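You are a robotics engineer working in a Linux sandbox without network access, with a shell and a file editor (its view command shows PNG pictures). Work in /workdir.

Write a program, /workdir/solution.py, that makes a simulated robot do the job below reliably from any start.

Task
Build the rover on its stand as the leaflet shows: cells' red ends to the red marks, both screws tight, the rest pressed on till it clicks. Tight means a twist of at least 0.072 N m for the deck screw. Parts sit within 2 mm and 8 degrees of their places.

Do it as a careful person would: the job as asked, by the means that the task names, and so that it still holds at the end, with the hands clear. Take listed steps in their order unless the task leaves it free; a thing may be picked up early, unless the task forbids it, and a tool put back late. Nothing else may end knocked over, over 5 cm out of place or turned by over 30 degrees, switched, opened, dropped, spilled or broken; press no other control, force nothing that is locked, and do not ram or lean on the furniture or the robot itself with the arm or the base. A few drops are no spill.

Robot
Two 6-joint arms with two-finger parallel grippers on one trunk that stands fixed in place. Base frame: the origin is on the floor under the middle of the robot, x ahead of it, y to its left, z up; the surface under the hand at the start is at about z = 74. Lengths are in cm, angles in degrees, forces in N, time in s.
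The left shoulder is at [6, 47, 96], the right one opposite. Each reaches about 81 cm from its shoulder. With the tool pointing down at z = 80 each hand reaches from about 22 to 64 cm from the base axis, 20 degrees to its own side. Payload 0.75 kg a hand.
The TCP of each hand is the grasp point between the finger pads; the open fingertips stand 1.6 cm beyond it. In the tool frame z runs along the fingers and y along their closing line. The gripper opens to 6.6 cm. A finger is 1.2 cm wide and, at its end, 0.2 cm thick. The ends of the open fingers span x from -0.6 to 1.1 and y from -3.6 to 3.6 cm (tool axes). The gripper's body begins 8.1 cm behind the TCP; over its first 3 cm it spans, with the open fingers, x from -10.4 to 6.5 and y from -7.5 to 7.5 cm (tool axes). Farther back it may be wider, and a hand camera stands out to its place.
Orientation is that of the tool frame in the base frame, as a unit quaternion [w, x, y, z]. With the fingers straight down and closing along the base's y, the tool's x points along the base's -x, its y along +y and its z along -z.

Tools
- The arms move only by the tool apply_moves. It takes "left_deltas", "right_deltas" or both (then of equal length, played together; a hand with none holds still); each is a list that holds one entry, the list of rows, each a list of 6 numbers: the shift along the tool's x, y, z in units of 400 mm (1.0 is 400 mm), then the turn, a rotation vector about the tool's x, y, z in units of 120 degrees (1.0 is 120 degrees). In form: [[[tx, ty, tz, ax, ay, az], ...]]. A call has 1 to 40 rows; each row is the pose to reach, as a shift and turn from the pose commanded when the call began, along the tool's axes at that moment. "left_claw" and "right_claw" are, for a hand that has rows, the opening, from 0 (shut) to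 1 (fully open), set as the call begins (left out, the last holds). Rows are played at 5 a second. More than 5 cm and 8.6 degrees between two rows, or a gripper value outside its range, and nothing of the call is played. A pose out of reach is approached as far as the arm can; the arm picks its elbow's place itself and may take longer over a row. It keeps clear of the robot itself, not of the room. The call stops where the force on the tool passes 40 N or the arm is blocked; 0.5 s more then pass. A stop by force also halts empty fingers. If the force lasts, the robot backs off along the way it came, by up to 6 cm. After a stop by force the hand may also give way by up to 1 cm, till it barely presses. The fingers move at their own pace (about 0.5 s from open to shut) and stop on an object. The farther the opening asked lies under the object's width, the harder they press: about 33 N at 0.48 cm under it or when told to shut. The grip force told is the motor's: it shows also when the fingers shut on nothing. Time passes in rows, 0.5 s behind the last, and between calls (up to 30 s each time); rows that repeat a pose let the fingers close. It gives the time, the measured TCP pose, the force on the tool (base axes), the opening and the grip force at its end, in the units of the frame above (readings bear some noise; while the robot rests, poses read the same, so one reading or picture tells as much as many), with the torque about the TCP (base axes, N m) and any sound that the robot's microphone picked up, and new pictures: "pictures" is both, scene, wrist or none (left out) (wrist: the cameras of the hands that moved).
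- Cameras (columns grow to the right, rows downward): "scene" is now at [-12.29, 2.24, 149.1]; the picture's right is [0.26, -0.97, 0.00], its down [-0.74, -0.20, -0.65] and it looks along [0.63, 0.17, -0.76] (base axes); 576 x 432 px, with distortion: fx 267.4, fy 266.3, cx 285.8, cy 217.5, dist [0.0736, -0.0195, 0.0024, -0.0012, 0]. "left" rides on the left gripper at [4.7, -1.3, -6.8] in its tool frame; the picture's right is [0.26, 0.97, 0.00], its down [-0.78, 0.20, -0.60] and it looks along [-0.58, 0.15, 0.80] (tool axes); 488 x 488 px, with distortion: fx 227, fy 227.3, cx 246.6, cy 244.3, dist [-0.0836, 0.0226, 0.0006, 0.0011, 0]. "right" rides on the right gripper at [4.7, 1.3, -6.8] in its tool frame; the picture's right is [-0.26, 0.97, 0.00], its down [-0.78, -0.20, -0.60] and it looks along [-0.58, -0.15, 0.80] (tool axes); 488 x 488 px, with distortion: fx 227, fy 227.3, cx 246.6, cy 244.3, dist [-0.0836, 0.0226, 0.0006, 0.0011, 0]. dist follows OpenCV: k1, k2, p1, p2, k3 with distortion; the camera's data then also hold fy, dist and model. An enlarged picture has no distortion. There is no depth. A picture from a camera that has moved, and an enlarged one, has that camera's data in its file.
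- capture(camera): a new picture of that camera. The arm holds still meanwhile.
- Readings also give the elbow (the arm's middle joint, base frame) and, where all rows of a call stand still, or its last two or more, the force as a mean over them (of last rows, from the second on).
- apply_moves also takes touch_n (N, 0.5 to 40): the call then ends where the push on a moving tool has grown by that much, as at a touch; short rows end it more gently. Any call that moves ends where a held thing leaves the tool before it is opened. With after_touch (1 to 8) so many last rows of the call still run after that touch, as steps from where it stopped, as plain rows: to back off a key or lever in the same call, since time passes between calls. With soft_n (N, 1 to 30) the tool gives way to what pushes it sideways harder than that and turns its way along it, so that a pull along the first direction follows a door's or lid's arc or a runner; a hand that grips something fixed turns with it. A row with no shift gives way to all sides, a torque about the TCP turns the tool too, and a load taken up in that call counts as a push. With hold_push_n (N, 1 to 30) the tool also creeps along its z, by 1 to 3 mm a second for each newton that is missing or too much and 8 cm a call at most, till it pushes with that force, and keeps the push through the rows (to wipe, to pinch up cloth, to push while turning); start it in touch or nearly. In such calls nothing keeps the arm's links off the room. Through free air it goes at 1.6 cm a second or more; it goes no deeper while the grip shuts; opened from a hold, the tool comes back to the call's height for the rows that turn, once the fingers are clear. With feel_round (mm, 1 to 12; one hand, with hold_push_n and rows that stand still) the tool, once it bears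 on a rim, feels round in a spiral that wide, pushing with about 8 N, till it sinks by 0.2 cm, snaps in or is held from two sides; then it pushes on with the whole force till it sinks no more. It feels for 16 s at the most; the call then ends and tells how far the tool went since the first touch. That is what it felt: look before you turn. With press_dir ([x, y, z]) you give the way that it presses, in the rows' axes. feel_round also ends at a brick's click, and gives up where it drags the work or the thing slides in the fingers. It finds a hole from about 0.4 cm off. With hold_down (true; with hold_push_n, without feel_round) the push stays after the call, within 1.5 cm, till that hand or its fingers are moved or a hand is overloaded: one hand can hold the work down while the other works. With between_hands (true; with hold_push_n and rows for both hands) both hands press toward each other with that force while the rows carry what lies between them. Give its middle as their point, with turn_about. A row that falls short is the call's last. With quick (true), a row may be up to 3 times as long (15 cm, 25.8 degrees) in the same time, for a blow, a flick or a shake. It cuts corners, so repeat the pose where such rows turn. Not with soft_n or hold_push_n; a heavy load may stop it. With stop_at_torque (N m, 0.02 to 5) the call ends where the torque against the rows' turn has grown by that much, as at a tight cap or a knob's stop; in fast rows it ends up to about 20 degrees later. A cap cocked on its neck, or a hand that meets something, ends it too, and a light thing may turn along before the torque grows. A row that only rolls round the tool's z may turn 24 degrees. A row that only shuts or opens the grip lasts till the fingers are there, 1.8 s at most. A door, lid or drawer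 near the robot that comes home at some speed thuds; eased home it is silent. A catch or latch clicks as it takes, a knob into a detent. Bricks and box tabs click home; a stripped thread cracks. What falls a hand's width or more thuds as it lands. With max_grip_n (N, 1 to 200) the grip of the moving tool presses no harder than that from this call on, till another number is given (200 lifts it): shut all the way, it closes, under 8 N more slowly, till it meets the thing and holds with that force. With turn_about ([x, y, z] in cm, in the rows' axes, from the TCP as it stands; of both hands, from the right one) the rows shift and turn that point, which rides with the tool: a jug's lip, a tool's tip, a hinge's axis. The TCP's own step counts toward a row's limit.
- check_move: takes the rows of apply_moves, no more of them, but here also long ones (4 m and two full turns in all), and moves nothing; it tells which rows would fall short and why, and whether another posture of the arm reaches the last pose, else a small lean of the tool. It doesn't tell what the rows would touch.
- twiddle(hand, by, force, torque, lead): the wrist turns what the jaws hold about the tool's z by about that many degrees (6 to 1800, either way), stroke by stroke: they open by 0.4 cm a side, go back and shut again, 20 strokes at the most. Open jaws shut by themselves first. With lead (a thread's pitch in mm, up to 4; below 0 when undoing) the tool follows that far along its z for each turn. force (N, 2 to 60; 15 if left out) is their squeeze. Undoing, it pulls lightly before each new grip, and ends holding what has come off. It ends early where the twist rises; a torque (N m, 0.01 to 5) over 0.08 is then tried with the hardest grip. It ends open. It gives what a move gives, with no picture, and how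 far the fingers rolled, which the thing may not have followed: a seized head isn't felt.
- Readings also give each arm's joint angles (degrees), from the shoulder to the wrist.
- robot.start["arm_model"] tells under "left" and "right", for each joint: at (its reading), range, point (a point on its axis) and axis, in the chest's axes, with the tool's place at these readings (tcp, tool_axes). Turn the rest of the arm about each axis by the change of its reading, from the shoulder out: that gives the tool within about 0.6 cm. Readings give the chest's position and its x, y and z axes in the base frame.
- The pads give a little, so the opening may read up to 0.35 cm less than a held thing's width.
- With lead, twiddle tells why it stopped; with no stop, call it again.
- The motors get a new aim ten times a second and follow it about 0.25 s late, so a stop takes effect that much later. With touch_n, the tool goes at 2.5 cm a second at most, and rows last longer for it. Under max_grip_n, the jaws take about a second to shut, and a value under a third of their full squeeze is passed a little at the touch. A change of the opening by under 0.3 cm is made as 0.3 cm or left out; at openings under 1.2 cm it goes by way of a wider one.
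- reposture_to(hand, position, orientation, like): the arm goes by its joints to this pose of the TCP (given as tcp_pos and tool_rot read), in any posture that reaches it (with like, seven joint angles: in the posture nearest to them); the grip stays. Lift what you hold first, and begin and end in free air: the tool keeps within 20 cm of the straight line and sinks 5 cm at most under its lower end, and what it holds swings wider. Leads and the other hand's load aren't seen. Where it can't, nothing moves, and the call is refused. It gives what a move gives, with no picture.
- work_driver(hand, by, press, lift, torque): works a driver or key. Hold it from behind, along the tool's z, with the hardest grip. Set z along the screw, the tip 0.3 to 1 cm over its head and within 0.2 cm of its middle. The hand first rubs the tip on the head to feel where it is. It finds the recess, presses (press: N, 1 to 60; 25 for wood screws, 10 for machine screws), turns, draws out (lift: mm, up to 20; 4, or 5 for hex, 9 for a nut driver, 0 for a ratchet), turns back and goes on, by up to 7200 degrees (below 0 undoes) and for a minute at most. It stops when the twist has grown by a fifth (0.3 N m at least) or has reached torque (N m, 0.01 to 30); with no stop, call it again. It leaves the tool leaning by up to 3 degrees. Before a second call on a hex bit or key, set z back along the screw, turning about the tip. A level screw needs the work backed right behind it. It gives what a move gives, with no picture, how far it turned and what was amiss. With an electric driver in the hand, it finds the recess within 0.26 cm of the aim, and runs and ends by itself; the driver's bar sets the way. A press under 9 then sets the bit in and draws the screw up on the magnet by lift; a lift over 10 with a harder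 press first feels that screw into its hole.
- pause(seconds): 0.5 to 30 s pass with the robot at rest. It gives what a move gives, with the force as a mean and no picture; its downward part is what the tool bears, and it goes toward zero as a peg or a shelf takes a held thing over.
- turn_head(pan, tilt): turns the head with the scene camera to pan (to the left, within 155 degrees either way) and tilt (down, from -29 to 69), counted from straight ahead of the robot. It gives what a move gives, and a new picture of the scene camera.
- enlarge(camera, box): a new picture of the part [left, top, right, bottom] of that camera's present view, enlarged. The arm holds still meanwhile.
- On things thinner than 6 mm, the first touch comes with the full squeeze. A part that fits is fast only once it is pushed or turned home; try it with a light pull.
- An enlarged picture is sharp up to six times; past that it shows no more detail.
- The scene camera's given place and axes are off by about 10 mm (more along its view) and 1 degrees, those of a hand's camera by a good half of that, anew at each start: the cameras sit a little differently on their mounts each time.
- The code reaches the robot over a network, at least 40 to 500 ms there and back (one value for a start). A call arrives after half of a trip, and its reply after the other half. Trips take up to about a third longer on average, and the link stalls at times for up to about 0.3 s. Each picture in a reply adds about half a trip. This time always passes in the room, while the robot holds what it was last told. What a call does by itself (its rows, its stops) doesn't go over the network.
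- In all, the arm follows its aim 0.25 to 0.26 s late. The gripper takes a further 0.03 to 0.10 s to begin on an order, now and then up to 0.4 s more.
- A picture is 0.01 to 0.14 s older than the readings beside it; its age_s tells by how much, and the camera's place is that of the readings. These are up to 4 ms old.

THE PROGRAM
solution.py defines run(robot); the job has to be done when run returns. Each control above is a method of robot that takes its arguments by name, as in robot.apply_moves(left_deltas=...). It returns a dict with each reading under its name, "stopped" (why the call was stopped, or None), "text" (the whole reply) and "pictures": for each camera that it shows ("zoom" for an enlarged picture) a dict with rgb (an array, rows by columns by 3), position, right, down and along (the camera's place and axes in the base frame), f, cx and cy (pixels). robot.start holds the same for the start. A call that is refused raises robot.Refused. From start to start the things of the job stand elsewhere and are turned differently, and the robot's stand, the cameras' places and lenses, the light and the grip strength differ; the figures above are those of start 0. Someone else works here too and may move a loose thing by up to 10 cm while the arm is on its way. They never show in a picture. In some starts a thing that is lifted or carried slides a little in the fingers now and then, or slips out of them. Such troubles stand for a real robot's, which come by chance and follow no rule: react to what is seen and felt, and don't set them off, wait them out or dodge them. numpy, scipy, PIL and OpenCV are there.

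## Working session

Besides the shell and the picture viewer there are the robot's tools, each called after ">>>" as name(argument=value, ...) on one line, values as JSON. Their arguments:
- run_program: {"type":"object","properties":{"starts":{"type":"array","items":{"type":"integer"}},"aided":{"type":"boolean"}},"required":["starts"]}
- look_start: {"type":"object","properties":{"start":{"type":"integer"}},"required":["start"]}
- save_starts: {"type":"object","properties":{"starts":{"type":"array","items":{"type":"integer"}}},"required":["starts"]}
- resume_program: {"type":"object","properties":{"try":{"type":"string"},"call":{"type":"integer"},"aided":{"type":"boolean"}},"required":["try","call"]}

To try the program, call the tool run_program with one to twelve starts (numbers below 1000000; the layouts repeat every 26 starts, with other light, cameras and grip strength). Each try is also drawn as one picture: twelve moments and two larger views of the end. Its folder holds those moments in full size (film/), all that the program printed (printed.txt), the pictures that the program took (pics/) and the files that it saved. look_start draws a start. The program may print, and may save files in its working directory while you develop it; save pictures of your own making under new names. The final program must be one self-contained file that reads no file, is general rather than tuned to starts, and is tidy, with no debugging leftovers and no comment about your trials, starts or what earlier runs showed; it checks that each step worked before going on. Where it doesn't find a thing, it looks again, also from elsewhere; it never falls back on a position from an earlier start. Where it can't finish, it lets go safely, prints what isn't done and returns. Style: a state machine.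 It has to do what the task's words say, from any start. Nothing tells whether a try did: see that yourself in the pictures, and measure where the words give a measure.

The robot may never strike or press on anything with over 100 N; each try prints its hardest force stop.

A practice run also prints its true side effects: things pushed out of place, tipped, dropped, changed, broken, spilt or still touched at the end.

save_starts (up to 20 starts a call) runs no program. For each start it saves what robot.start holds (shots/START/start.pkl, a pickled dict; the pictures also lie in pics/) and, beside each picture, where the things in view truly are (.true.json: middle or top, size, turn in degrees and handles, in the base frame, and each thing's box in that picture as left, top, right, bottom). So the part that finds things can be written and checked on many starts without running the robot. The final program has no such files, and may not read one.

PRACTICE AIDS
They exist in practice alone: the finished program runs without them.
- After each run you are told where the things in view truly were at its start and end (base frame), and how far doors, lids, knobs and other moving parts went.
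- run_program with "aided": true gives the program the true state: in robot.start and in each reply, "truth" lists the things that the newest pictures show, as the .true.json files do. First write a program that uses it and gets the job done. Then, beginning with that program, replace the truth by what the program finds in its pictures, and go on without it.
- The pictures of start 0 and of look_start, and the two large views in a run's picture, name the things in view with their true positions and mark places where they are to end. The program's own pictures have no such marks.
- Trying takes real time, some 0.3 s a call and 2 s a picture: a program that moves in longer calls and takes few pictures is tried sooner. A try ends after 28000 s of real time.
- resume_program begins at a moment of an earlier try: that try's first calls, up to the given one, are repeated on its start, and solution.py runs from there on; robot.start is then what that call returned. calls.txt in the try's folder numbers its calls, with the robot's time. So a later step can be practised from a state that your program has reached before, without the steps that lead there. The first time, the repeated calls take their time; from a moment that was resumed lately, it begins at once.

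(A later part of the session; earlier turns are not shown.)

```bash
cd /workdir && cat src/f_bench.py
```

```text
# ---------------------------------------------------------------- the bench

class Thing:
    def __init__(self, kind, t, shape=None, margin=0.0):
        self.kind, self.pose, self.shape, self.margin = kind, t, shape or SHAPES[kind], margin
        self.inspected, self.perched, self.vetted, self.shifts = False, False, False, 0

    @property
    def centre(self):
        return apply(self.pose, self.shape.centre)

    @property
    def points(self):
        return apply(self.pose, self.shape.hull)


def drawn(things):
    return [(thing.shape, thing.pose) for thing in things]


def gaps(things, centres, radii=0.0, most=3.0):
    """How far spheres (..., 3) are from the nearest of the things."""
    flat, radii = centres.reshape(-1, 3), np.broadcast_to(radii, centres.shape[:-1]).ravel()
    out = np.full(len(flat), most)
    for thing in things:
        points = apply(thing.pose, thing.shape.points)
        near = np.arange(len(flat))
        for axis, low, high in zip(range(3), points.min(0), points.max(0)):
            near = near[abs(flat[near, axis] - (low + high) / 2) - thing.margin < (high - low) / 2 + radii[near] + out[near]]
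        if len(near):
            distances = thing.shape.distance(apply(inv(thing.pose), flat[near]))
            out[near] = np.minimum(out[near], distances - radii[near] - thing.margin)
    return out.reshape(centres.shape[:-1])


def sweep(hand, start, goal):
    """The joints on a way between two postures: straight for the tool if the arm can do that."""
    joints = np.linspace(start, goal, int(abs(goal - start) @ [0.6, 0.6, 0.4, 0.25, 0.25, 0.15]) + 3)
    tools = forward(hand, joints)
    tools[:, :3, 3] = np.linspace(tools[0, :3, 3], tools[-1, :3, 3], len(tools))
    straight = inverse(hand, tools)
    least = min(0, joint_margin(start), joint_margin(goal)) - 0.01
    return straight if joint_margin(straight).min() > least and abs(np.diff(straight, axis=0)).max() < 6 else joints


GRIP_DOUBTS, SLID_DOUBTS = np.array([(0.15, 0.04, 0.15, 1.5, 4, 1.5), (0.6, 0.04, 0.6, 3, 18, 3)])


class Bench:
    """What is known about the things on the bench, and how the arms get round them."""

    def __init__(self, robot):
        self.robot, self.scene, self.eye = robot, Camera(robot, "scene"), None
        self.arms = [Arm(robot, hand) for hand in HANDS]
        self.fixtures = [Thing("platform", np.eye(4), margin=2.2)]
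        self.fixtures += [Thing("turret", shift(*SHOULDER[hand]), margin=2.2) for hand in HANDS]
        self.loose, self.fitted, self.built, self.outline, self.holder, self.driver = [], [], None, None, None, None
        self.random = np.random.default_rng(0)

    @property
    def rover(self):
        return self.fitted[0].pose

    def things(self, without=()):
        return [thing for thing in self.fixtures + self.fitted + self.loose if thing not in without]

    def inside(self, places):
        """How far places lie within the part of the table on which the job is laid out."""
        return -(places[..., :2] @ self.outline[:, :2].T + self.outline[:, 2]).max(-1)

    @staticmethod
    def allowed(places):
        return (places[:, 0] > 17) & (places[:, 0] < 80) & (abs(places[:, 1]) < 70)

    def overview(self):
        """One large view of the bench, put together from enlarged pictures of the scene camera."""
        focal, centre, image = 1200.0, np.array([1020.0, 620.0]), np.zeros((1000, 2040, 3), np.float32)

        def spread_out(picture, slopes):
            source = np.float32(slopes * picture["f"] + [picture["cx"] - 0.5, picture["cy"] - 0.5])
            return cv2.remap(picture["rgb"], source, None, cv2.INTER_CUBIC, borderMode=cv2.BORDER_REPLICATE)

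        whole = self.scene.enlarged((np.array([(0, 0), (2040, 1000)]) - centre) / focal)
        for left, top in itertools.product(range(0, 2040, 510), range(0, 1000, 334)):
            tile = image[top:top + 334, left:left + 510]
            slopes = (np.dstack(np.meshgrid(*map(np.arange, tile.shape[1::-1]))) + [left, top] - centre) / focal
            picture = self.scene.enlarged(np.array([slopes[y, x] - 0.02 * np.array([2 * x + 1, 2 * y + 1])
                                                    for x in (0, -1) for y in (0, -1)]))
            tile[:] = spread_out(picture, slopes)
            tile *= np.median((spread_out(whole, slopes[::4, ::4]).sum(2) + 1.0) / (tile[::4, ::4].sum(2) + 1))
        view = View(image, focal, centre, camera_pose(picture) if self.eye is None else self.eye)
        (left, top), (right, bottom) = view.pixels([(62, 30, TABLE_TOP), (32, -15, TABLE_TOP)]).astype(int)
        middle = image[top:bottom, left:right]
        self.scene.tint = table_tint(middle)
        view.image = image * np.float32(balanced(middle, self.scene.tint).mean((0, 1)) / middle.mean((0, 1)))
        return view

    def best_of(self, view, kind, guess_lists, reach, spread, least):
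        fits = [locate(view, SHAPES[kind], guesses, reach, spread, drawn(self.things())) for guesses in guess_lists]
        best = max(filter(None, fits), key=lambda fit: fit.score, default=None)
        if not best or best.score < least:
            raise Trouble(f"the {kind} is not in sight")
        return best.pose

    def find_station(self, view):
        """Finds the chassis, levels the view by it, and finds the things that stay where they are."""
        del self.fixtures[3:], self.fitted[:]
        height = TABLE_TOP + PLATE_HEIGHT
        places = seeds(view, "teal", 9, height, drawn(self.things()), self.allowed, 4)
        seen = self.best_of(view, "chassis", [
            [shift(*place + (view.eye[:3, 3] - place) * nearer) @ spin(0, 0, yaw) for yaw in range(-110, -69, 5)
             for nearer in (-0.03, 0, 0.03)] for place in places], 5, (3, 3, 3, 1, 1, 3), 0.6)
        place = view.ground(view.pixels(seen[None, :3, 3]), height)[0]
        rover = shift(*place) @ spin(0, 0, rotvec(seen)[2])
        self.eye = view.eye = rover @ inv(seen) @ view.eye
        self.add_to_rover(Thing("chassis", rover))
        self.fixtures.append(Thing("stand", rover))
        self.fixtures.append(Thing("leaflet", self.best_of(view, "leaflet", [
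            [rover @ shift(x, y, -PLATE_HEIGHT) @ spin(0, 0, yaw) for yaw in range(-28, 29, 4)]
            for x in (-9, 0, 9) for y in (19, 28)], 7, (3, 3, 0.3, 0.5, 0.5, 3), 0.1)))
        places = seeds(view, "red", 7, TABLE_TOP + 18, drawn(self.things()), lambda p: p[:, 0] < 80, 3)
        holder = self.best_of(view, "driver in holder", [yawed([np.eye(4)], place, 8) for place in places],
                              4, (3, 3, 0.3, 0.5, 0.5, 10), 0.5)
        self.holder, self.driver = Thing("holder", holder), Thing("driver", holder @ IN_HOLDER)
        self.fixtures += [self.holder, self.driver]

    def candidates(self, view, kind, count, rests, least, hiding=()):
        """Up to so many parts of a kind that a view shows and that are not known yet, the likeliest first."""
        small = kind == "screw"
        solid_things = [thing for thing in self.things() if thing.kind != "lump" or small]
        fits, found = [], []

        def allowed(places):
            return self.allowed(places) & (gaps(solid_things, places) > (0.9 if small else -9))

        for fit in search(view, kind, rests, drawn(self.things()) + list(hiding), allowed, count + 14):
            part = Thing(kind, laid(kind, fit.pose))
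            seen = view.pixels(apply(fit.pose, part.shape.centre[None]))
            part.pose[:3, 3] += view.ground(seen, part.centre[2])[0] - part.centre
            if fit.score > least and gaps(solid_things, part.points).min() > (0.5 if small else -0.5):
                fits.append((fit.score, part))
                found = []
                for score, other in sorted(fits, key=lambda pair: -pair[0]):
                    if all(norm(other.centre - rival.centre) > 1 for _, rival in found):
                        found.append((score, other))
                if not small and sum(score > 0.8 for score, _ in found) >= count:
                    break
        return [part for _, part in found[:count]]

    def perched_candidates(self, view, kind, hiding):
        """Parts of a kind that a view shows lying anyhow, on the table or on other things, the likeliest first."""
        shape, things, eye = SHAPES[kind], self.things(), view.eye[:3, 3]
        others, found = drawn(things) + hiding, []
        flat = np.array(yawed(RESTS[kind], (0, 0), 5))[:, :3, :3]
        tipped = Rotation.from_rotvec(self.random.normal(0, 0.25, (400, 3))).as_matrix() @ self.random.choice(flat, 400)
        turns = np.vstack([tipped, Rotation.random(300, self.random).as_matrix()])
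        outlines = (shape.hull - shape.centre) @ np.swapaxes(turns, 1, 2)
        for place in seeds(view, LOOKS[kind][0], patch_size(shape), TABLE_TOP, others, self.allowed, 3, True):
            centres = place + np.arange(0, 14, 0.3)[:, None] * unit(eye - place)
            points = centres[:, None, None] + outlines[:, ::2]
            sunk = np.minimum(gaps(things, points, most=0.1), points[..., 2] - TABLE_TOP).min(2) < -0.15
            lowest = np.minimum(len(centres) - sunk[::-1].argmax(0), len(centres) - 1) * sunk.any(0)
            guesses = [pose(rot, centres[k] - rot @ shape.centre) for rot, k in zip(turns, lowest)]
            fit = locate(view, shape, guesses, 0.3 + 0.6 * shape.radius, (2, 2, 1, 15, 15, 15), others, 12)
            if fit and fit.score > 0.5 and fit.share > 0.3:
                found.append((fit.score, Thing(kind, fit.pose)))
                found[-1][1].perched = True
        return [part for _, part in sorted(found, key=lambda pair: -pair[0])]

    def missing(self, kind):
        return KIT[kind] - sum(thing.kind == kind for thing in self.things() + [arm.load for arm in self.arms if arm.load])

    def survey(self, view):
        """Finds the loose parts afresh."""
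        self.loose = []
        self.fixtures = [thing for thing in self.fixtures if thing.kind != "lump"]
        for rests, least in ((USUAL_RESTS, 0.6), (RESTS, 0.52)):
            for kind in KIT:
                if kind == "bumper" and rests is USUAL_RESTS:
                    self.fixtures += [Thing("lump", np.eye(4), shape, -0.2)
                                      for shape in lumps(view, drawn(self.things()), self.allowed)]
                if self.missing(kind) > 0:
                    self.loose += self.candidates(view, kind, self.missing(kind), rests[kind], least)
        if self.outline is None:
            self.outline = ConvexHull(np.vstack([thing.points[:, :2] for thing in self.things()[3:]])).equations

    def room(self, arm, joints, opening=None, without=()):
        """The least distance of an arm, at joints (..., 6), from the table, the things and the other arm."""
        centres, radii = arm.spheres(joints, opening)
        out = np.minimum(gaps(self.things(without), centres, radii), centres[..., 2] - radii - TABLE_TOP)
        other = self.arms[arm is self.arms[0]]
        if not other.parked:
            others, sizes = other.spheres(other.joints)
            apart = np.linalg.norm(centres[..., radii > 0, None, :] - others[sizes > 0], axis=-1) - sizes[sizes > 0]
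            out[..., radii > 0] = np.minimum(out[..., radii > 0], apart.min(-1) - radii[radii > 0] - 3)
        return out.min(-1)

    def route(self, arm, goal, opening=None):
        """Paths that lead an arm to a posture, clear of everything; a load is kept low and over the table."""
        ends = np.array([arm.joints, goal])
        end_room, end_places = self.room(arm, ends, opening), arm.tips(ends)[:, :3, 3]

        def spare(joints, wanted):
            away = np.linalg.norm(arm.tips(joints)[:, None, :3, 3] - end_places, axis=2)
            return self.room(arm, joints, opening) - np.minimum(wanted, (end_room - 0.15 + 0.15 * away).min(1))

        lifted = [arm.solve(shift(0, 0, up) @ tips) for tips in arm.tips(ends) for up in (2, 5, 10)]
        leaning = [q - (0, lean, 0, 0, 0, 0) for q in np.linspace(*ends, 5) for lean in (3, 7, 13, 21, 32)]
        stray = ends[0] + self.random.random((60, 6)) * (goal - ends[0]) + self.random.normal(
            (0, -12, 0, 0, 0, 0), (10, 12, 15, 25, 20, 25), (60, 6))
        ways = np.vstack([lifted, leaning, stray])
        ways = ways[joint_margin(ways) > 2]
        for wanted in (2.0, 1.0, 0.3):
            nodes = np.vstack([ends, ways[spare(ways, wanted) > 0]])
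            places = arm.tips(nodes)[:, :3, 3]
            costs = np.linalg.norm(places[:, None] - places, axis=2) + 0.1 * abs(nodes[:, None] - nodes).sum(2) + 2
            if arm.load:
                costs[:, 2:] += np.maximum(places[2:, 2] - end_places[:, 2].max(), 0) + 20 * (self.inside(places[2:]) < 0)
            queue, reached = [(0.0, 0.0, [0])], {}
            for _ in range(400):
                while queue and queue[0][2][-1] in reached:
                    heapq.heappop(queue)
                if not queue:
                    break
                _, spent, trail = heapq.heappop(queue)
                last = trail[-1]
                path = sweep(arm.hand, nodes[trail[-2]], nodes[last]) if last else None
                if last and spare(path, wanted).min() < 0:
                    continue
                reached[last] = path
                if last == 1:
                    return [reached[k] for k in trail[1:]]
                for k in set(range(len(nodes))) - set(reached):
                    heapq.heappush(queue, (spent + costs[last, k] + costs[k, 1], spent + costs[last, k], trail + [k]))
        raise Trouble(f"there is no free way for the {arm.hand} arm")

    def go(self, arm, joints, opening=None):
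        widest = arm.opening if opening is None else max(opening, arm.opening)
        paths = self.route(arm, joints, widest)
        arm.parked = False
        arm.follow(paths, opening=opening)

    def park(self, arm):
        """Takes an arm out of the way and out of the scene camera's sight."""
        rest = inverse(arm.hand, shift(32, SHOULDER[arm.hand][1] * 50 / 47, 112) @ spin(0, 180, 0))
        if not arm.parked:
            arm.follow(self.route(arm, rest) if self.fitted else [sweep(arm.hand, arm.joints, rest)])
        if not arm.in_step:
            arm.renew_aim()
        arm.parked = True

    def viewpoints(self, arm, point, distances, tilts=(0, 20, 40, 55)):
        """Free postures in which the fingers point at a place from some way off."""
        turns = [spin(0, 0, way) @ spin(0, 180 - tilt, 0) @ spin(0, 0, roll) for tilt in tilts
                 for way in range(0, 360 if tilt else 1, 30) for roll in range(0, 360, 30)]
        joints = arm.solve(np.array([shift(*point) @ t @ shift(0, 0, -d) for t in turns for d in distances]))
        joints = joints[(joint_margin(joints) > 8) & (joints[:, 2] > 30)]
        return joints[self.room(arm, joints) > 2.5]

    def go_and_face(self, arm, point, distances, like=None):
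        """Brings a hand's camera to bear on a point, in a posture like a given one."""
        joints = self.viewpoints(arm, point, distances)
        if not len(joints):
            raise Trouble(f"the {arm.hand} arm can't get a view")
        like = arm.joints if like is None else like
        self.go(arm, joints[(np.linalg.norm(joints - like, axis=1) + 100 * arm.tips(joints)[:, 2, 2]).argmin()])

    def see_fingers(self, arm):
        """Learns how a hand's camera sits from where it shows the fingertips."""
        (shape, tips), eye = arm.fingers()[0], arm.eye()

        def predict(state):
            return eye @ inv(arm.lens(state))

        view = arm.camera.look(eye, apply(tips, shape.points), 0.8)
        fit = locate(view, shape, [tips], 1.0, arm.spread(predict, shape.centre) + np.diag([0.01] * 3 + [0.1] * 3),
                     arm.fingers()[1:])
        if fit and fit.score > 0.6:
            arm.learn(predict, fit.pose, fit.information, shape.centre, (0.03, 0.5))

    def see(self, arm, shape, predict, points, hiding, least, view=None):
        """Finds a shape whose pose depends on what is known of an arm, and learns from it. Gives the fit, or None."""
        expected = predict(arm.state)
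        spread = 2 * arm.spread(predict, shape.centre) + np.diag([0.03] * 3 + [0.3] * 3)
        reach = min(2 * np.sqrt(np.trace(spread[:3, :3])), 5)
        view = view or arm.camera.look(arm.eye(), points, min(reach, 3))
        for count, tries in ((6, 3), (24, 8)):
            steps = [np.zeros(6), *self.random.multivariate_normal(np.zeros(6), spread, count)]
            fit = locate(view, shape, [nudged(expected, apply(expected, shape.centre), step) for step in steps],
                         reach, spread, hiding, tries, True)
            if fit and fit.score > 0.78:
                break
        if not fit or fit.score < least:
            return None
        arm.learn(predict, fit.pose, fit.information, shape.centre, (0.012, 0.05 + 0.6 / shape.radius))
        return fit

    def see_rover(self, arm, view=None):
        """Learns where an arm is from a view of the rover."""
        eye, rover = arm.eye(), self.rover
        return self.see(arm, self.built, lambda state: eye @ inv(arm.eye(state)) @ rover, apply(rover, self.built.hull),
                        arm.hiding() + drawn(self.loose), 0.62, view)

    def see_load(self, arm, view=None, doubts=GRIP_DOUBTS):
        """Learns how the load sits in the fingers."""
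        eye, shape = arm.eye(), arm.load.shape
        arm.carry(arm.load, arm.held(), doubts)
        return self.see(arm, shape, lambda state: eye @ inv(arm.lens(state)) @ arm.held(state),
                        apply(arm.tips() @ arm.held(), shape.hull), arm.fingers() + drawn(self.things()), 0.42, view)

    def see_part(self, arm, part, reach):
        """Finds a loose part anew within a reach of where it was; a wide reach allows for any turn. True if it is there."""
        eye, shape, kind = arm.eye(), part.shape, part.kind
        view = arm.camera.look(eye, part.points, reach + 0.4)
        guesses, slope = [part.pose], 10 if part.perched else 6 if kind in PROPPED else 1.5
        if reach > 1 and not part.perched:
            guesses += yawed(RESTS[kind], part.centre, 10 if shape.radius > 4 else 15)
        fit = locate(view, shape, guesses, reach, (reach, reach, 0.3 + 0.4 * part.perched, slope, slope, 10),
                     arm.fingers() + drawn(self.things([part])), 6)
        if not fit or fit.score < 0.48 or fit.share < 0.25:
            return False
        seen, rest = inv(eye) @ fit.pose, laid(kind, fit.pose)
        part.perched &= path_lengths(np.array([rest, fit.pose]), 0.4, 8)[0] > 1
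        if part.perched or kind in PROPPED:
            part.pose = fit.pose
        else:
            doubt = np.diag(np.square([30, 30, 1.0 if kind == "screw" else 0.08, 1.5, 1.5, 90]))
            doubt += np.linalg.inv(fit.information + 1e-4 * np.eye(6))
            arm.learn(lambda state: eye @ inv(arm.eye(state)) @ rest, fit.pose, np.linalg.inv(doubt), shape.centre)
            part.pose = laid(kind, arm.eye() @ seen)
            ray = apply(arm.eye() @ seen, shape.centre) - arm.eye()[:3, 3]
            part.pose[:3, 3] += arm.eye()[:3, 3] + ray * (part.centre[2] - arm.eye()[2, 3]) / ray[2] - part.centre
        part.inspected = True
        return True

    def add_to_rover(self, part):
        self.fitted.append(part)
        self.built = Shape([piece for thing in self.fitted if thing.kind != "screw"
                            for piece in moved(inv(self.rover) @ thing.pose, SOLIDS[thing.kind])])
```

```bash
cd /workdir && cat src/g_plan.py
```

```text
# ---------------------------------------------------------------- planning how to handle a part

class Seat:
    """Where a part belongs on the rover, and how it gets there.

    Near the rover's rim a push leans inward, so that it doesn't tip the rover off its stand."""

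    def __init__(self, kind, t, stroke, spots, way=-EZ, lean=(0, 0, 0)):
        self.kind, self.pose, self.stroke, self.way, self.thrust = kind, t, stroke, way, way + lean
        self.clicks = kind not in ("motor", "deck", "screw")
        self.spots = np.array(spots, float)  # where to press, in the part's frame


SEATS = [Seat("motor", shift(3.6, 3.975, 1.125), 0.9, [(0, 0.2, 1.125)]),
         Seat("motor", shift(-3.6, 3.975, 1.125) @ spin(0, 180, 0), 0.9, [(0, 0.2, -1.125)]),
         *[Seat("clip", shift(3.6 * side, 2.2, 0), 2.3, [(0, 0, 2.7)], lean=(-0.12 * side, -0.1, 0)) for side in (1, -1)],
         Seat("cell", shift(0, -1.0, 0.925) @ spin(0, 0, 180), 0.9, [(0, 0, 0.925)]),
         Seat("cell", shift(0, -4.1, 0.925), 0.9, [(0, 0, 0.925)]),
         Seat("bumper", shift(0, -6.4, 0), 0.95, [(0, -1.2, 1.6), (4.2, 0, 1.25), (-4.2, 0, 1.25)], lean=(0, 0.42, 0)),
         Seat("deck", shift(0, 0, DECK_TOP), 0.85, [(0, 0.5, 0)]),
         *[Seat("screw", shift(x, y, DECK_TOP + 0.47), 0.8, [(0, 0, 0.41)]) for x, y in SCREW_HOLES],
         Seat("controller", shift(0, 0.7, DECK_TOP), 0.6, [(0, 0, 1.17)]),
         Seat("shield", shift(0, 0.7, DECK_TOP + 1.04), 0.6, [(0, 0, 1.8)]),
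         Seat("sonar", shift(0, -5.08, DECK_TOP), 0.7, [(0, 0.13, 3.12)]),
         Seat("antenna", shift(0, 4.74, DECK_TOP), 0.8, [(0, 0, 6.0)]),
         Seat("red dome", shift(2, -3.1, DECK_TOP), 0.7, [(0, 0, 2.0)]),
         Seat("green dome", shift(-2, -3.1, DECK_TOP), 0.7, [(0, 0, 2.0)]),
         *[Seat("wheel", spin(0, 90 - 90 * side, 0) @ shift(5.55, 5.95, 1.125 * side), 1.1, [(1.88, 0, 0)], -side * EX,
                (0, 0, -0.15)) for side in (1, -1)]]

# For each kind: the middle of a grip, the line on which the fingers close, the width there, and how poor a grip it is.
DOME_GRIPS = [((0, 0, 1.1), EX, 1.3, 0), ((0, 0, 1.0), EZ, 2.0, 1.5)]
GRIPS = {
    "motor": [((0, y, z), EX, 1.87, abs(y - 0.1)) for y in (0.1, 0.8, -1.6) for z in (0.35, -0.35)]
    + [((0, 0.1, 0), EZ, 2.25, 0.5)],
    "clip": [((0, 0, 1.9), EX, 3.4, 0), ((0, 0, 2.45), EY, 1.2, 0.3)] + [((x, 0, 1.35), EZ, 2.7, 1.5) for x in (-1.5, 1.5)],
    "cell": [((x, 0, 0), EY, 1.85, 0.5 * abs(x)) for x in (0, -1, 1, -2.2, 2.2)],
    "bumper": [((x, -1.27, 0.9), EY, 0.625, 0.4 * abs(x)) for x in (0, -0.4, 0.4, -2.4, 2.4)]
    + [((x, -0.44, 0.7), EY, 2.28, 2.5) for x in (-4.2, 4.2)] + [((x, 0.1, 0.7), EX, 1.4, 3) for x in (-4.2, 4.2)],
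    "deck": [((0, y, -0.3), EX, 5.79, 0.5 * abs(y - 0.3)) for y in (0.3, -1.2, 1.8, -3.5, 4.1)],
    "screw": [((0, 0, 0.2), EX, 0.9, 0), ((0, 0, -0.43), EZ, 1.68, 2.5)],
    "controller": [((0, y, 0.65), EX, 3.8, 0.6 * abs(y)) for y in (0, -1.5, 1.5)] + [((0, 0, 0.65), EY, 5.6, 0.7)],
    "shield": [((0, 0, 0.75), EX, 3.4, 0), ((0, 0, 1.1), EY, 3.52, 0.3)],
    "sonar": [((0, 0, 0.6), EX, 2.78, 0), ((0, 0.13, 1.9), EX, 4.5, 0.4), ((0, 0.13, 1.56), EZ, 3.12, 1.5)],
    "red dome": DOME_GRIPS, "green dome": DOME_GRIPS,
    "antenna": [((0, 0, 1.1), EX, 1.57, 0), ((0, 0, 3.0), EX, 0.54, 1.2)],
    "wheel": [((0.93, 0, 0), EY, 5.2, 0), ((0.94, 0, 1.3), EX, 1.88, 1.0)]}
BITES = ((0, 0.25, 0), (0, 0.55, 0.2), (0, 0.02, 0.8), (0.25, 0.2, 0.5), (-0.25, 0.2, 0.5))  # sideways, deep, how poor
ROUND = {"cell": EX, "wheel": EX, "screw": EZ, "antenna": EZ, "red dome": EZ, "green dome": EZ}
SIGHT = unit((-4.4, 0, 8.5))  # from a hand's camera to its fingertips, in their frame
PICK_SLACK, RELEASE_SLACK, HELD_GIVE, APPROACH = 1.1, 0.5, 0.25, 4.0
RELAY_COST, AWKWARD = 5.0, 9.0


def symmetries(kind):
    if kind in ROUND:
        return np.array([spin(*ROUND[kind] * angle) for angle in range(0, 360, 15)])
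    return np.array([spin(0, 0, angle) for angle in ((0, 180) if kind in ("clip", "shield") else (0,))])


class Grasps:
    """Ways to hold a kind of part, as poses of the fingertips in the part's frame.

    Each has a width, a cost, and a depth by which the fingers may seem to cut into other things."""

    def __init__(self, kind, poses, widths, costs, gives):
        self.kind, self.poses, self.widths, self.costs, self.gives = kind, poses, widths, costs, gives

    def around(self, t):
        """The poses (symmetry, grasp) of the fingertips on a part at a pose."""
        return t @ symmetries(self.kind)[:, None] @ self.poses

    def with_that_of(self, arm):
        return Grasps(self.kind, np.vstack([self.poses, inv(arm.held())[None]]), np.r_[self.widths, arm.opening + 0.1],
                      np.r_[self.costs, 0], np.r_[self.gives, HELD_GIVE])

    def likeness(self, grasp):
        """How alike each of the grasps is to another, from 0 to 1."""
        apart = np.linalg.norm(self.poses[:, :3, 3] - grasp[:3, 3], axis=1)
        return np.exp(-apart - 3 * np.linalg.norm(self.poses[:, :3, 2] - grasp[:3, 2], axis=1))


@functools.cache
def grasps_of(kind):
    found = []
    for middle, across, width, poor in GRIPS[kind]:
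        base = pose(np.c_[np.roll(across, -1), across, np.roll(across, 1)], middle)
        for flip, angle, (side, deep, worse) in itertools.product((0, 180), range(0, 360, 10), BITES):
            found.append((base @ spin(0, angle, 0) @ spin(0, 0, flip) @ shift(side, 0, deep), width, poor + worse, 0.03))
    columns = [np.array(column) for column in zip(*found)]
    if kind == "screw":  # seen along its axis, a screw doesn't show how it sits
        columns[2] += 3 * ramp((abs(columns[0][:, 2, :3] @ SIGHT) - 0.7) / 0.25)
    keep = gaps([Thing(kind, np.eye(4))], *hand_spheres(columns[0], columns[1] + 0.1)).min(1) > -0.03
    return Grasps(kind, *[column[keep] for column in columns])


def way_in(tips):
    """The way on which fingertips come down to their poses: half along the fingers, half from above."""
    return APPROACH * unit(tips[..., :3, 2] - EZ)


def backed(tips, way):
    out = tips.copy()
    out[..., :3, 3] -= way
    return out


def over_table(tips, opening):
    """How high the lowest corner of the fingertips is over the table."""
    return tips[..., 2, 3] - 0.5 * abs(tips[..., 2, 0]) - (opening / 2 + 0.15) * abs(tips[..., 2, 1]) - TABLE_TOP


def shortfall(room, wanted, weight):
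    return np.where(room < 0, np.inf, weight * ramp(1 - room / wanted) ** 2)


def hand_costs(arm, tips, openings, things, lead_in, gives=0.03):
    """How awkward it is for an arm to work at poses (..., 4, 4) of its fingertips; infinite where it can't.

    The hand comes and goes on its usual way, and also on a lead-in."""
    shape, tips = tips.shape[:-2], tips.reshape(-1, 4, 4)
    openings, gives = (np.broadcast_to(values, shape).ravel() for values in (openings, gives))
    costs = np.full(len(tips), np.inf)
    lowest = over_table(tips, openings) + gives
    body = (tips[:, 2, :3] @ HAND_SPHERES[:, :3].T - HAND_SPHERES[:, 3]).min(1) + tips[:, 2, 3] - TABLE_TOP
    live = np.nonzero((lowest > 0) & (body > 0))[0]
    ways = [way_in(tips[live]), np.broadcast_to(lead_in, (len(live), 3))]
    joints = arm.solve(np.array([tips[live]] + [backed(tips[live], way) for way in ways]))
    found = (shortfall(joint_margin(joints).min(0), 12, 3) + shortfall(lowest[live], 0.2, 1.5)
             + shortfall(body[live], 2, 3) + 0.6 * (1 + tips[live, 2, 2])
             + 4 * ramp((0.8 - tips[live, 2, :3] @ unit(arm.mount[:3, 3])) / 0.5) ** 2)
    if things:
        some = np.nonzero(found < np.inf)[0]
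        centres, radii = arm.spheres(joints[0, some], openings[live[some]], False)
        room = np.min([gaps(things, centres, radii)] + [gaps(things, centres - way[some, None] * share, radii)
                                                        for way in ways for share in (0.2, 0.5, 1)], axis=0)
        found[some] += (shortfall(room[:, radii == 0].min(1) + gives[live[some]], 0.4, 5)
                        + shortfall(room[:, radii > 0].min(1), 2, 4))
    costs[live] = found
    return costs.reshape(shape)


def easiest(arms, tips, openings, penalties, things, lead_in=-2.5 * EZ):
    """Of many poses of the fingertips the least awkward one for any of some arms, as cost, arm and index."""
    best, (openings, penalties) = (np.inf, None, None), np.broadcast_arrays(openings, penalties, tips[:, 0, 0])[:2]
    for arm in arms:
        costs = hand_costs(arm, tips, openings, (), lead_in) + penalties
        for some in np.array_split(np.argsort(costs), len(costs) // 300 + 1):
            if costs[some[0]] >= best[0]:
                break
            found = hand_costs(arm, tips[some], openings[some], things, lead_in) + penalties[some]
            if found.min() < best[0]:
                best = found.min(), arm, some[found.argmin()]
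    return best


class Options:
    """For each arm and grasp, the cheapest of some variants of a pose of the fingertips.

    Obstacles are taken into account only for those that come into question."""

    def __init__(self, bench, tips, openings, penalties, gives, things, lead_in=-2.5 * EZ):
        self.bench, self.tips, self.things, self.lead_in = bench, tips, things, lead_in
        self.openings, self.penalties, self.gives = (np.broadcast_to(values, tips.shape[:2]) for values in (
            np.minimum(openings, FULL_OPENING), penalties, gives))
        self.all = np.array([hand_costs(arm, tips, self.openings, (), lead_in, gives) for arm in bench.arms]) + penalties
        self.costs, self.checked = self.all.min(1), np.zeros(self.all.shape, bool)

    def check(self, side, grasp, rest):
        """Whether the best variant of a grasp was checked already; if not, the most promising options now are."""
        if self.checked[side, self.all[side, :, grasp].argmin(), grasp]:
            return True
        promise = np.where(self.checked[side], np.inf, self.all[side] + rest)
        promise[self.all[side, :, grasp].argmin(), grasp] = -1
        order = np.argsort(promise.ravel())[:60]
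        some = np.unravel_index(order[promise.ravel()[order] < np.inf], promise.shape)
        self.all[side][some] = self.penalties[some] + hand_costs(
            self.bench.arms[side], self.tips[some], self.openings[some], self.things, self.lead_in, self.gives[some])
        self.checked[side][some], self.costs = True, self.all.min(1)
        return False

    def chosen(self, side, grasp):
        variant = self.all[side, :, grasp].argmin()
        return self.tips[variant, grasp], self.openings[variant, grasp]


def pick_options(bench, part, grasps, shunned, things):
    """The grasps on a lying part, also askew: it then turns into line as the fingers close."""
    straight = grasps.around(part.pose)
    tips, askew = [], np.repeat([0, -12, 12, -24, 24], len(straight))[:, None]
    for angle in askew[::len(straight), 0]:
        tips.append(straight.copy())
        tips[-1][..., :3, :3] = turn(0, 0, angle) @ straight[..., :3, :3]
    tips = np.concatenate(tips)
    penalties = grasps.costs + abs(askew) / 6 + 8 * tips[..., 2, 1] ** 2 + 2 * sum(map(grasps.likeness, shunned))
    return Options(bench, tips, grasps.widths + PICK_SLACK + abs(askew) * (0.02 + 0.008 * grasps.widths), penalties,
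                   grasps.gives, things)


def pick_cost(bench, part, things):
    """How awkward it is to get any proper grasp on a part among things."""
    options = pick_options(bench, part, grasps_of(part.kind), (), things)
    while options.costs.min() < np.inf and not options.check(*np.unravel_index(options.costs.argmin(), options.costs.shape), 0):
        pass
    return options.costs.min()


def holding_options(bench, arm, grasps):
    """The one option of an arm that holds a part already, by the last of the grasps."""
    options = Options(bench, grasps.around(arm.tips() @ arm.held())[:1], arm.opening, np.inf, 0, ())
    options.checked[:], options.costs[bench.arms.index(arm), -1] = True, 0
    return options


def free_places(bench, part, count):
    """Places on the table that are well clear of everything else, spread out and near to the arms."""
    places = np.array(list(itertools.product(np.arange(24, 56.0), np.arange(-50, 51.0), [TABLE_TOP + 0.6])))
    places = places[bench.inside(places) > 0.5 * part.shape.radius - 2]
    room = gaps(bench.things([part]), places, most=7.0)
    chosen = []
    while len(chosen) < count and len(places):
        best = (room - 0.05 * places[:, 0] - 0.03 * abs(places[:, 1])).argmax()
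        chosen.append(places[best] - 0.6 * EZ)
        apart = np.linalg.norm(places - places[best], axis=1) > 8
        places, room = places[apart], room[apart]
    return chosen


class Plan:
    """The next move with a part: to its seat if one grasp will do for that, else to a place on the table."""

    def __init__(self, bench, part, seat, relays, shunned):
        self.part, self.cost, grasps = part, np.inf, grasps_of(part.kind)
        holder = next((arm for arm in bench.arms if arm.load is part), None)
        grasps = grasps.with_that_of(holder) if holder else grasps
        self.picks = (holding_options(bench, holder, grasps) if holder
                      else pick_options(bench, part, grasps, shunned, bench.things()))
        penalties = 2 * grasps.costs + 4 * sum(map(grasps.likeness, shunned))
        self.stops = [Options(bench, grasps.around(bench.rover @ seat.pose), grasps.widths + RELEASE_SLACK, penalties,
                              grasps.gives, bench.things([part]), bench.rover[:3, :3] @ seat.way * (seat.stroke + 1.5))]
        if relays:
            self.add_stops(bench, grasps)
        for _ in range(300):
            moves = self.cheapest()
            if not moves or all([options.check(side, grasp, rest) for options, side, grasp, rest in moves]):
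                break
        else:
            return
        if moves:
            (_, side, grasp, rest), (stop, *_) = moves[:2]
            self.arm, self.cost = bench.arms[side], self.picks.costs[side, grasp] + rest[grasp]
            self.grasp, self.width = grasps.poses[grasp], grasps.widths[grasp]
            tips, self.opening = self.picks.chosen(side, grasp)
            self.pick = inv(part.pose) @ tips
            self.goal, self.direct = stop.chosen(side, grasp)[0] @ inv(self.grasp), stop is self.stops[0]

    def add_stops(self, bench, grasps):
        kind, others = self.part.kind, bench.things([self.part])
        for place in free_places(bench, self.part, 9):
            for rest, risk in TABLE_RESTS[kind]:
                upright = kind in ROUND and abs((rest[:3, :3] @ ROUND[kind])[2]) > 0.9
                for t in yawed([rest], place, 360 if upright else 20):
                    room = gaps(others, apply(t, SHAPES[kind].hull)).min()
                    if room > 1:
                        tips = grasps.around(t)
                        tips = tips if upright or kind not in ROUND else tips[::12]
                        self.stops.append(Options(bench, tips, grasps.widths + PICK_SLACK,
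                                                  grasps.costs + risk + (3 - room) / 4, grasps.gives, others))

    def cheapest(self):
        """The cheapest chain of pickings and settings down, each as options, arm, grasp and the cost of the rest."""
        costs = np.array([stop.costs for stop in self.stops])
        onward = [np.r_[0, np.full(len(costs) - 1, np.inf)]]
        for _ in range(2 if len(costs) > 1 else 0):
            carried = (costs + onward[-1][:, None, None]).min(0)
            onward.append(np.r_[0, RELAY_COST + (costs[1:] + carried).min((1, 2))])
        moves, source = [], self.picks
        for later in onward[::-1]:
            options = costs + later[:, None, None]
            total = source.costs + options.min(0)
            if total.min() == np.inf:
                return None
            side, grasp = np.unravel_index(total.argmin(), total.shape)
            stop = self.stops[options[:, side, grasp].argmin()]
            moves += [(source, side, grasp, options.min(0)[side]), (stop, side, grasp, source.costs[side])]
            if stop is self.stops[0]:
                return moves
            source = stop


class Shift:
    """A plan to pinch a part anyhow and put it down at a free place, where it is easier to get at."""

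    def __init__(self, bench, part, holder=None):
        self.part, self.width, self.direct = part, None, False
        if holder:
            self.cost, self.arm, tips, self.opening = 0, holder, holder.tips(), holder.opening + PICK_SLACK
            part.pose = tips @ holder.held()
        else:
            self.cost, self.arm, tips, self.opening = self.pinch(bench, part, bench.things())
        places, others = free_places(bench, part, 9), bench.things([part])
        if self.cost == np.inf or not places:
            self.cost = np.inf
            return
        self.pick = self.grasp = inv(part.pose) @ tips
        foot = np.r_[part.centre[:2], part.points[:, 2].min()]
        goals = np.array([shift(*place) @ spin(0, 0, yaw) @ shift(*-foot) @ part.pose
                          for place in places for yaw in range(0, 360, 10)])
        room = np.array([gaps(others, apply(t, part.shape.hull)).min() for t in goals])
        cost, _, best = easiest([self.arm], goals @ self.grasp, self.opening, shortfall(room - 0.5, 2.5, 4), others)
        self.goal, self.cost = goals[best], self.cost if cost < np.inf else np.inf

    @staticmethod
    def pinch(bench, part, things, count=30000):
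        """The least awkward of many pinches on the middles of a part's pieces, as cost, arm, pose and opening."""
        random, sizes = bench.random, np.diff(part.shape.bounds, axis=1)[:, 0]
        middles = np.vstack([(part.shape.bounds.mean(1) + share * sizes * np.eye(3)[sizes.argmax(1)])[sizes.min(1) > 0.3]
                             for share in (0, 0, -0.25, 0.25)])
        angles = random.uniform((0, 120, -20), (360, 180, 20), (count, 3)) + np.outer(random.choice((0, 180), count), EZ)
        tips = np.tile(shift(*part.centre), (count, 1, 1))
        tips[:, :3, :3] = Rotation.from_euler("ZYZ", angles, degrees=True).as_matrix()
        margins = np.max([joint_margin(arm.solve(tips)) for arm in bench.arms], axis=0)
        tips = random.choice(tips[margins >= min(-4, np.quantile(margins, 0.98))], count)
        bites, middles = random.uniform((-0.3, 0, 0.1), (0.3, 0, 0.4), (count, 3)), random.choice(middles, count)
        tips[:, :3, 3] = apply(part.pose, middles) + (tips[:, :3, :3] @ bites[..., None])[..., 0]
        openings = random.choice((1.6, 2.2, 3.0, 4.0, 5.2, FULL_OPENING), count)
        across = abs(tips[:, :3, 1] @ part.pose[:3, :3])
        if part.kind in ROUND:
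            across = np.c_[across @ ROUND[part.kind], np.linalg.norm(across * (1 - ROUND[part.kind]), axis=1)]
        penalties = (8 * (1 - across.max(1)) + 8 * tips[:, 2, 1] ** 2 + 0.15 * openings + 3 * (0.4 - bites[:, 2])
                     + 0.3 * np.linalg.norm(middles - part.shape.centre, axis=1))
        cost, arm, best = easiest(bench.arms, tips, openings, penalties, things)
        return cost, arm, tips[best], openings[best]


def shift_plan(bench, part):
    """The best plan to shift a part, or, if that makes it much easier, first one that is in the way."""
    plan = Shift(bench, part)
    for other in sorted(bench.loose, key=lambda other: norm(other.centre - part.centre)):
        if plan.cost > AWKWARD and other is not part and norm(other.centre - part.centre) < 20 and other.shifts < 2:
            if Shift.pinch(bench, part, bench.things([other]))[0] + 3 < plan.cost:
                first = Shift(bench, other)
                if first.cost < plan.cost:
                    return first
    return plan


def best_plan(bench, parts, seat, shunned=()):
    """The best plan for any of some like parts; grasps like the shunned ones are avoided."""
    best = min((Plan(bench, part, seat, False, shunned) for part in parts), key=lambda plan: plan.cost)
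    if best.cost > RELAY_COST + 3:
        best = min([best] + [Plan(bench, part, seat, True, shunned) for part in parts], key=lambda plan: plan.cost)
    for part in parts:
        if best.cost == np.inf:
            holder = next((arm for arm in bench.arms if arm.load is part), None)
            best = Shift(bench, part, holder) if holder else shift_plan(bench, part)
    if best.cost == np.inf:
        raise Trouble(f"there is no way to bring the {seat.kind} to its place")
    return best


def poke_pose(bench, point, way, thrust):
    """An arm and a pose of its shut fingertips with which to press on a point of the rover."""
    facing = pose(Rotation.align_vectors([thrust], [EZ])[0].as_matrix(), point)
    angles = np.array(list(itertools.product(range(0, 360, 30), (0, 12, 24, 36, 48), range(0, 360, 30))))
    tips = facing @ np.array([spin(0, 0, lean) @ spin(0, tilt, 0) @ spin(0, 0, roll) for lean, tilt, roll in angles])
    tips = np.array([t @ shift(-np.clip(3 * way @ t[:3, 0], -0.5, 0.5), 0, 0) for t in tips])
    penalties = angles[:, 1] ** 2 / 600 + 3 * abs(tips[:, :3, 1] @ thrust)
    cost, arm, best = easiest(bench.arms, backed(tips, 0.45 * way), 0, penalties, bench.things(), 2 * way)
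    if cost == np.inf:
        raise Trouble("there is no way to press on the part")
    return arm, tips[best]
```

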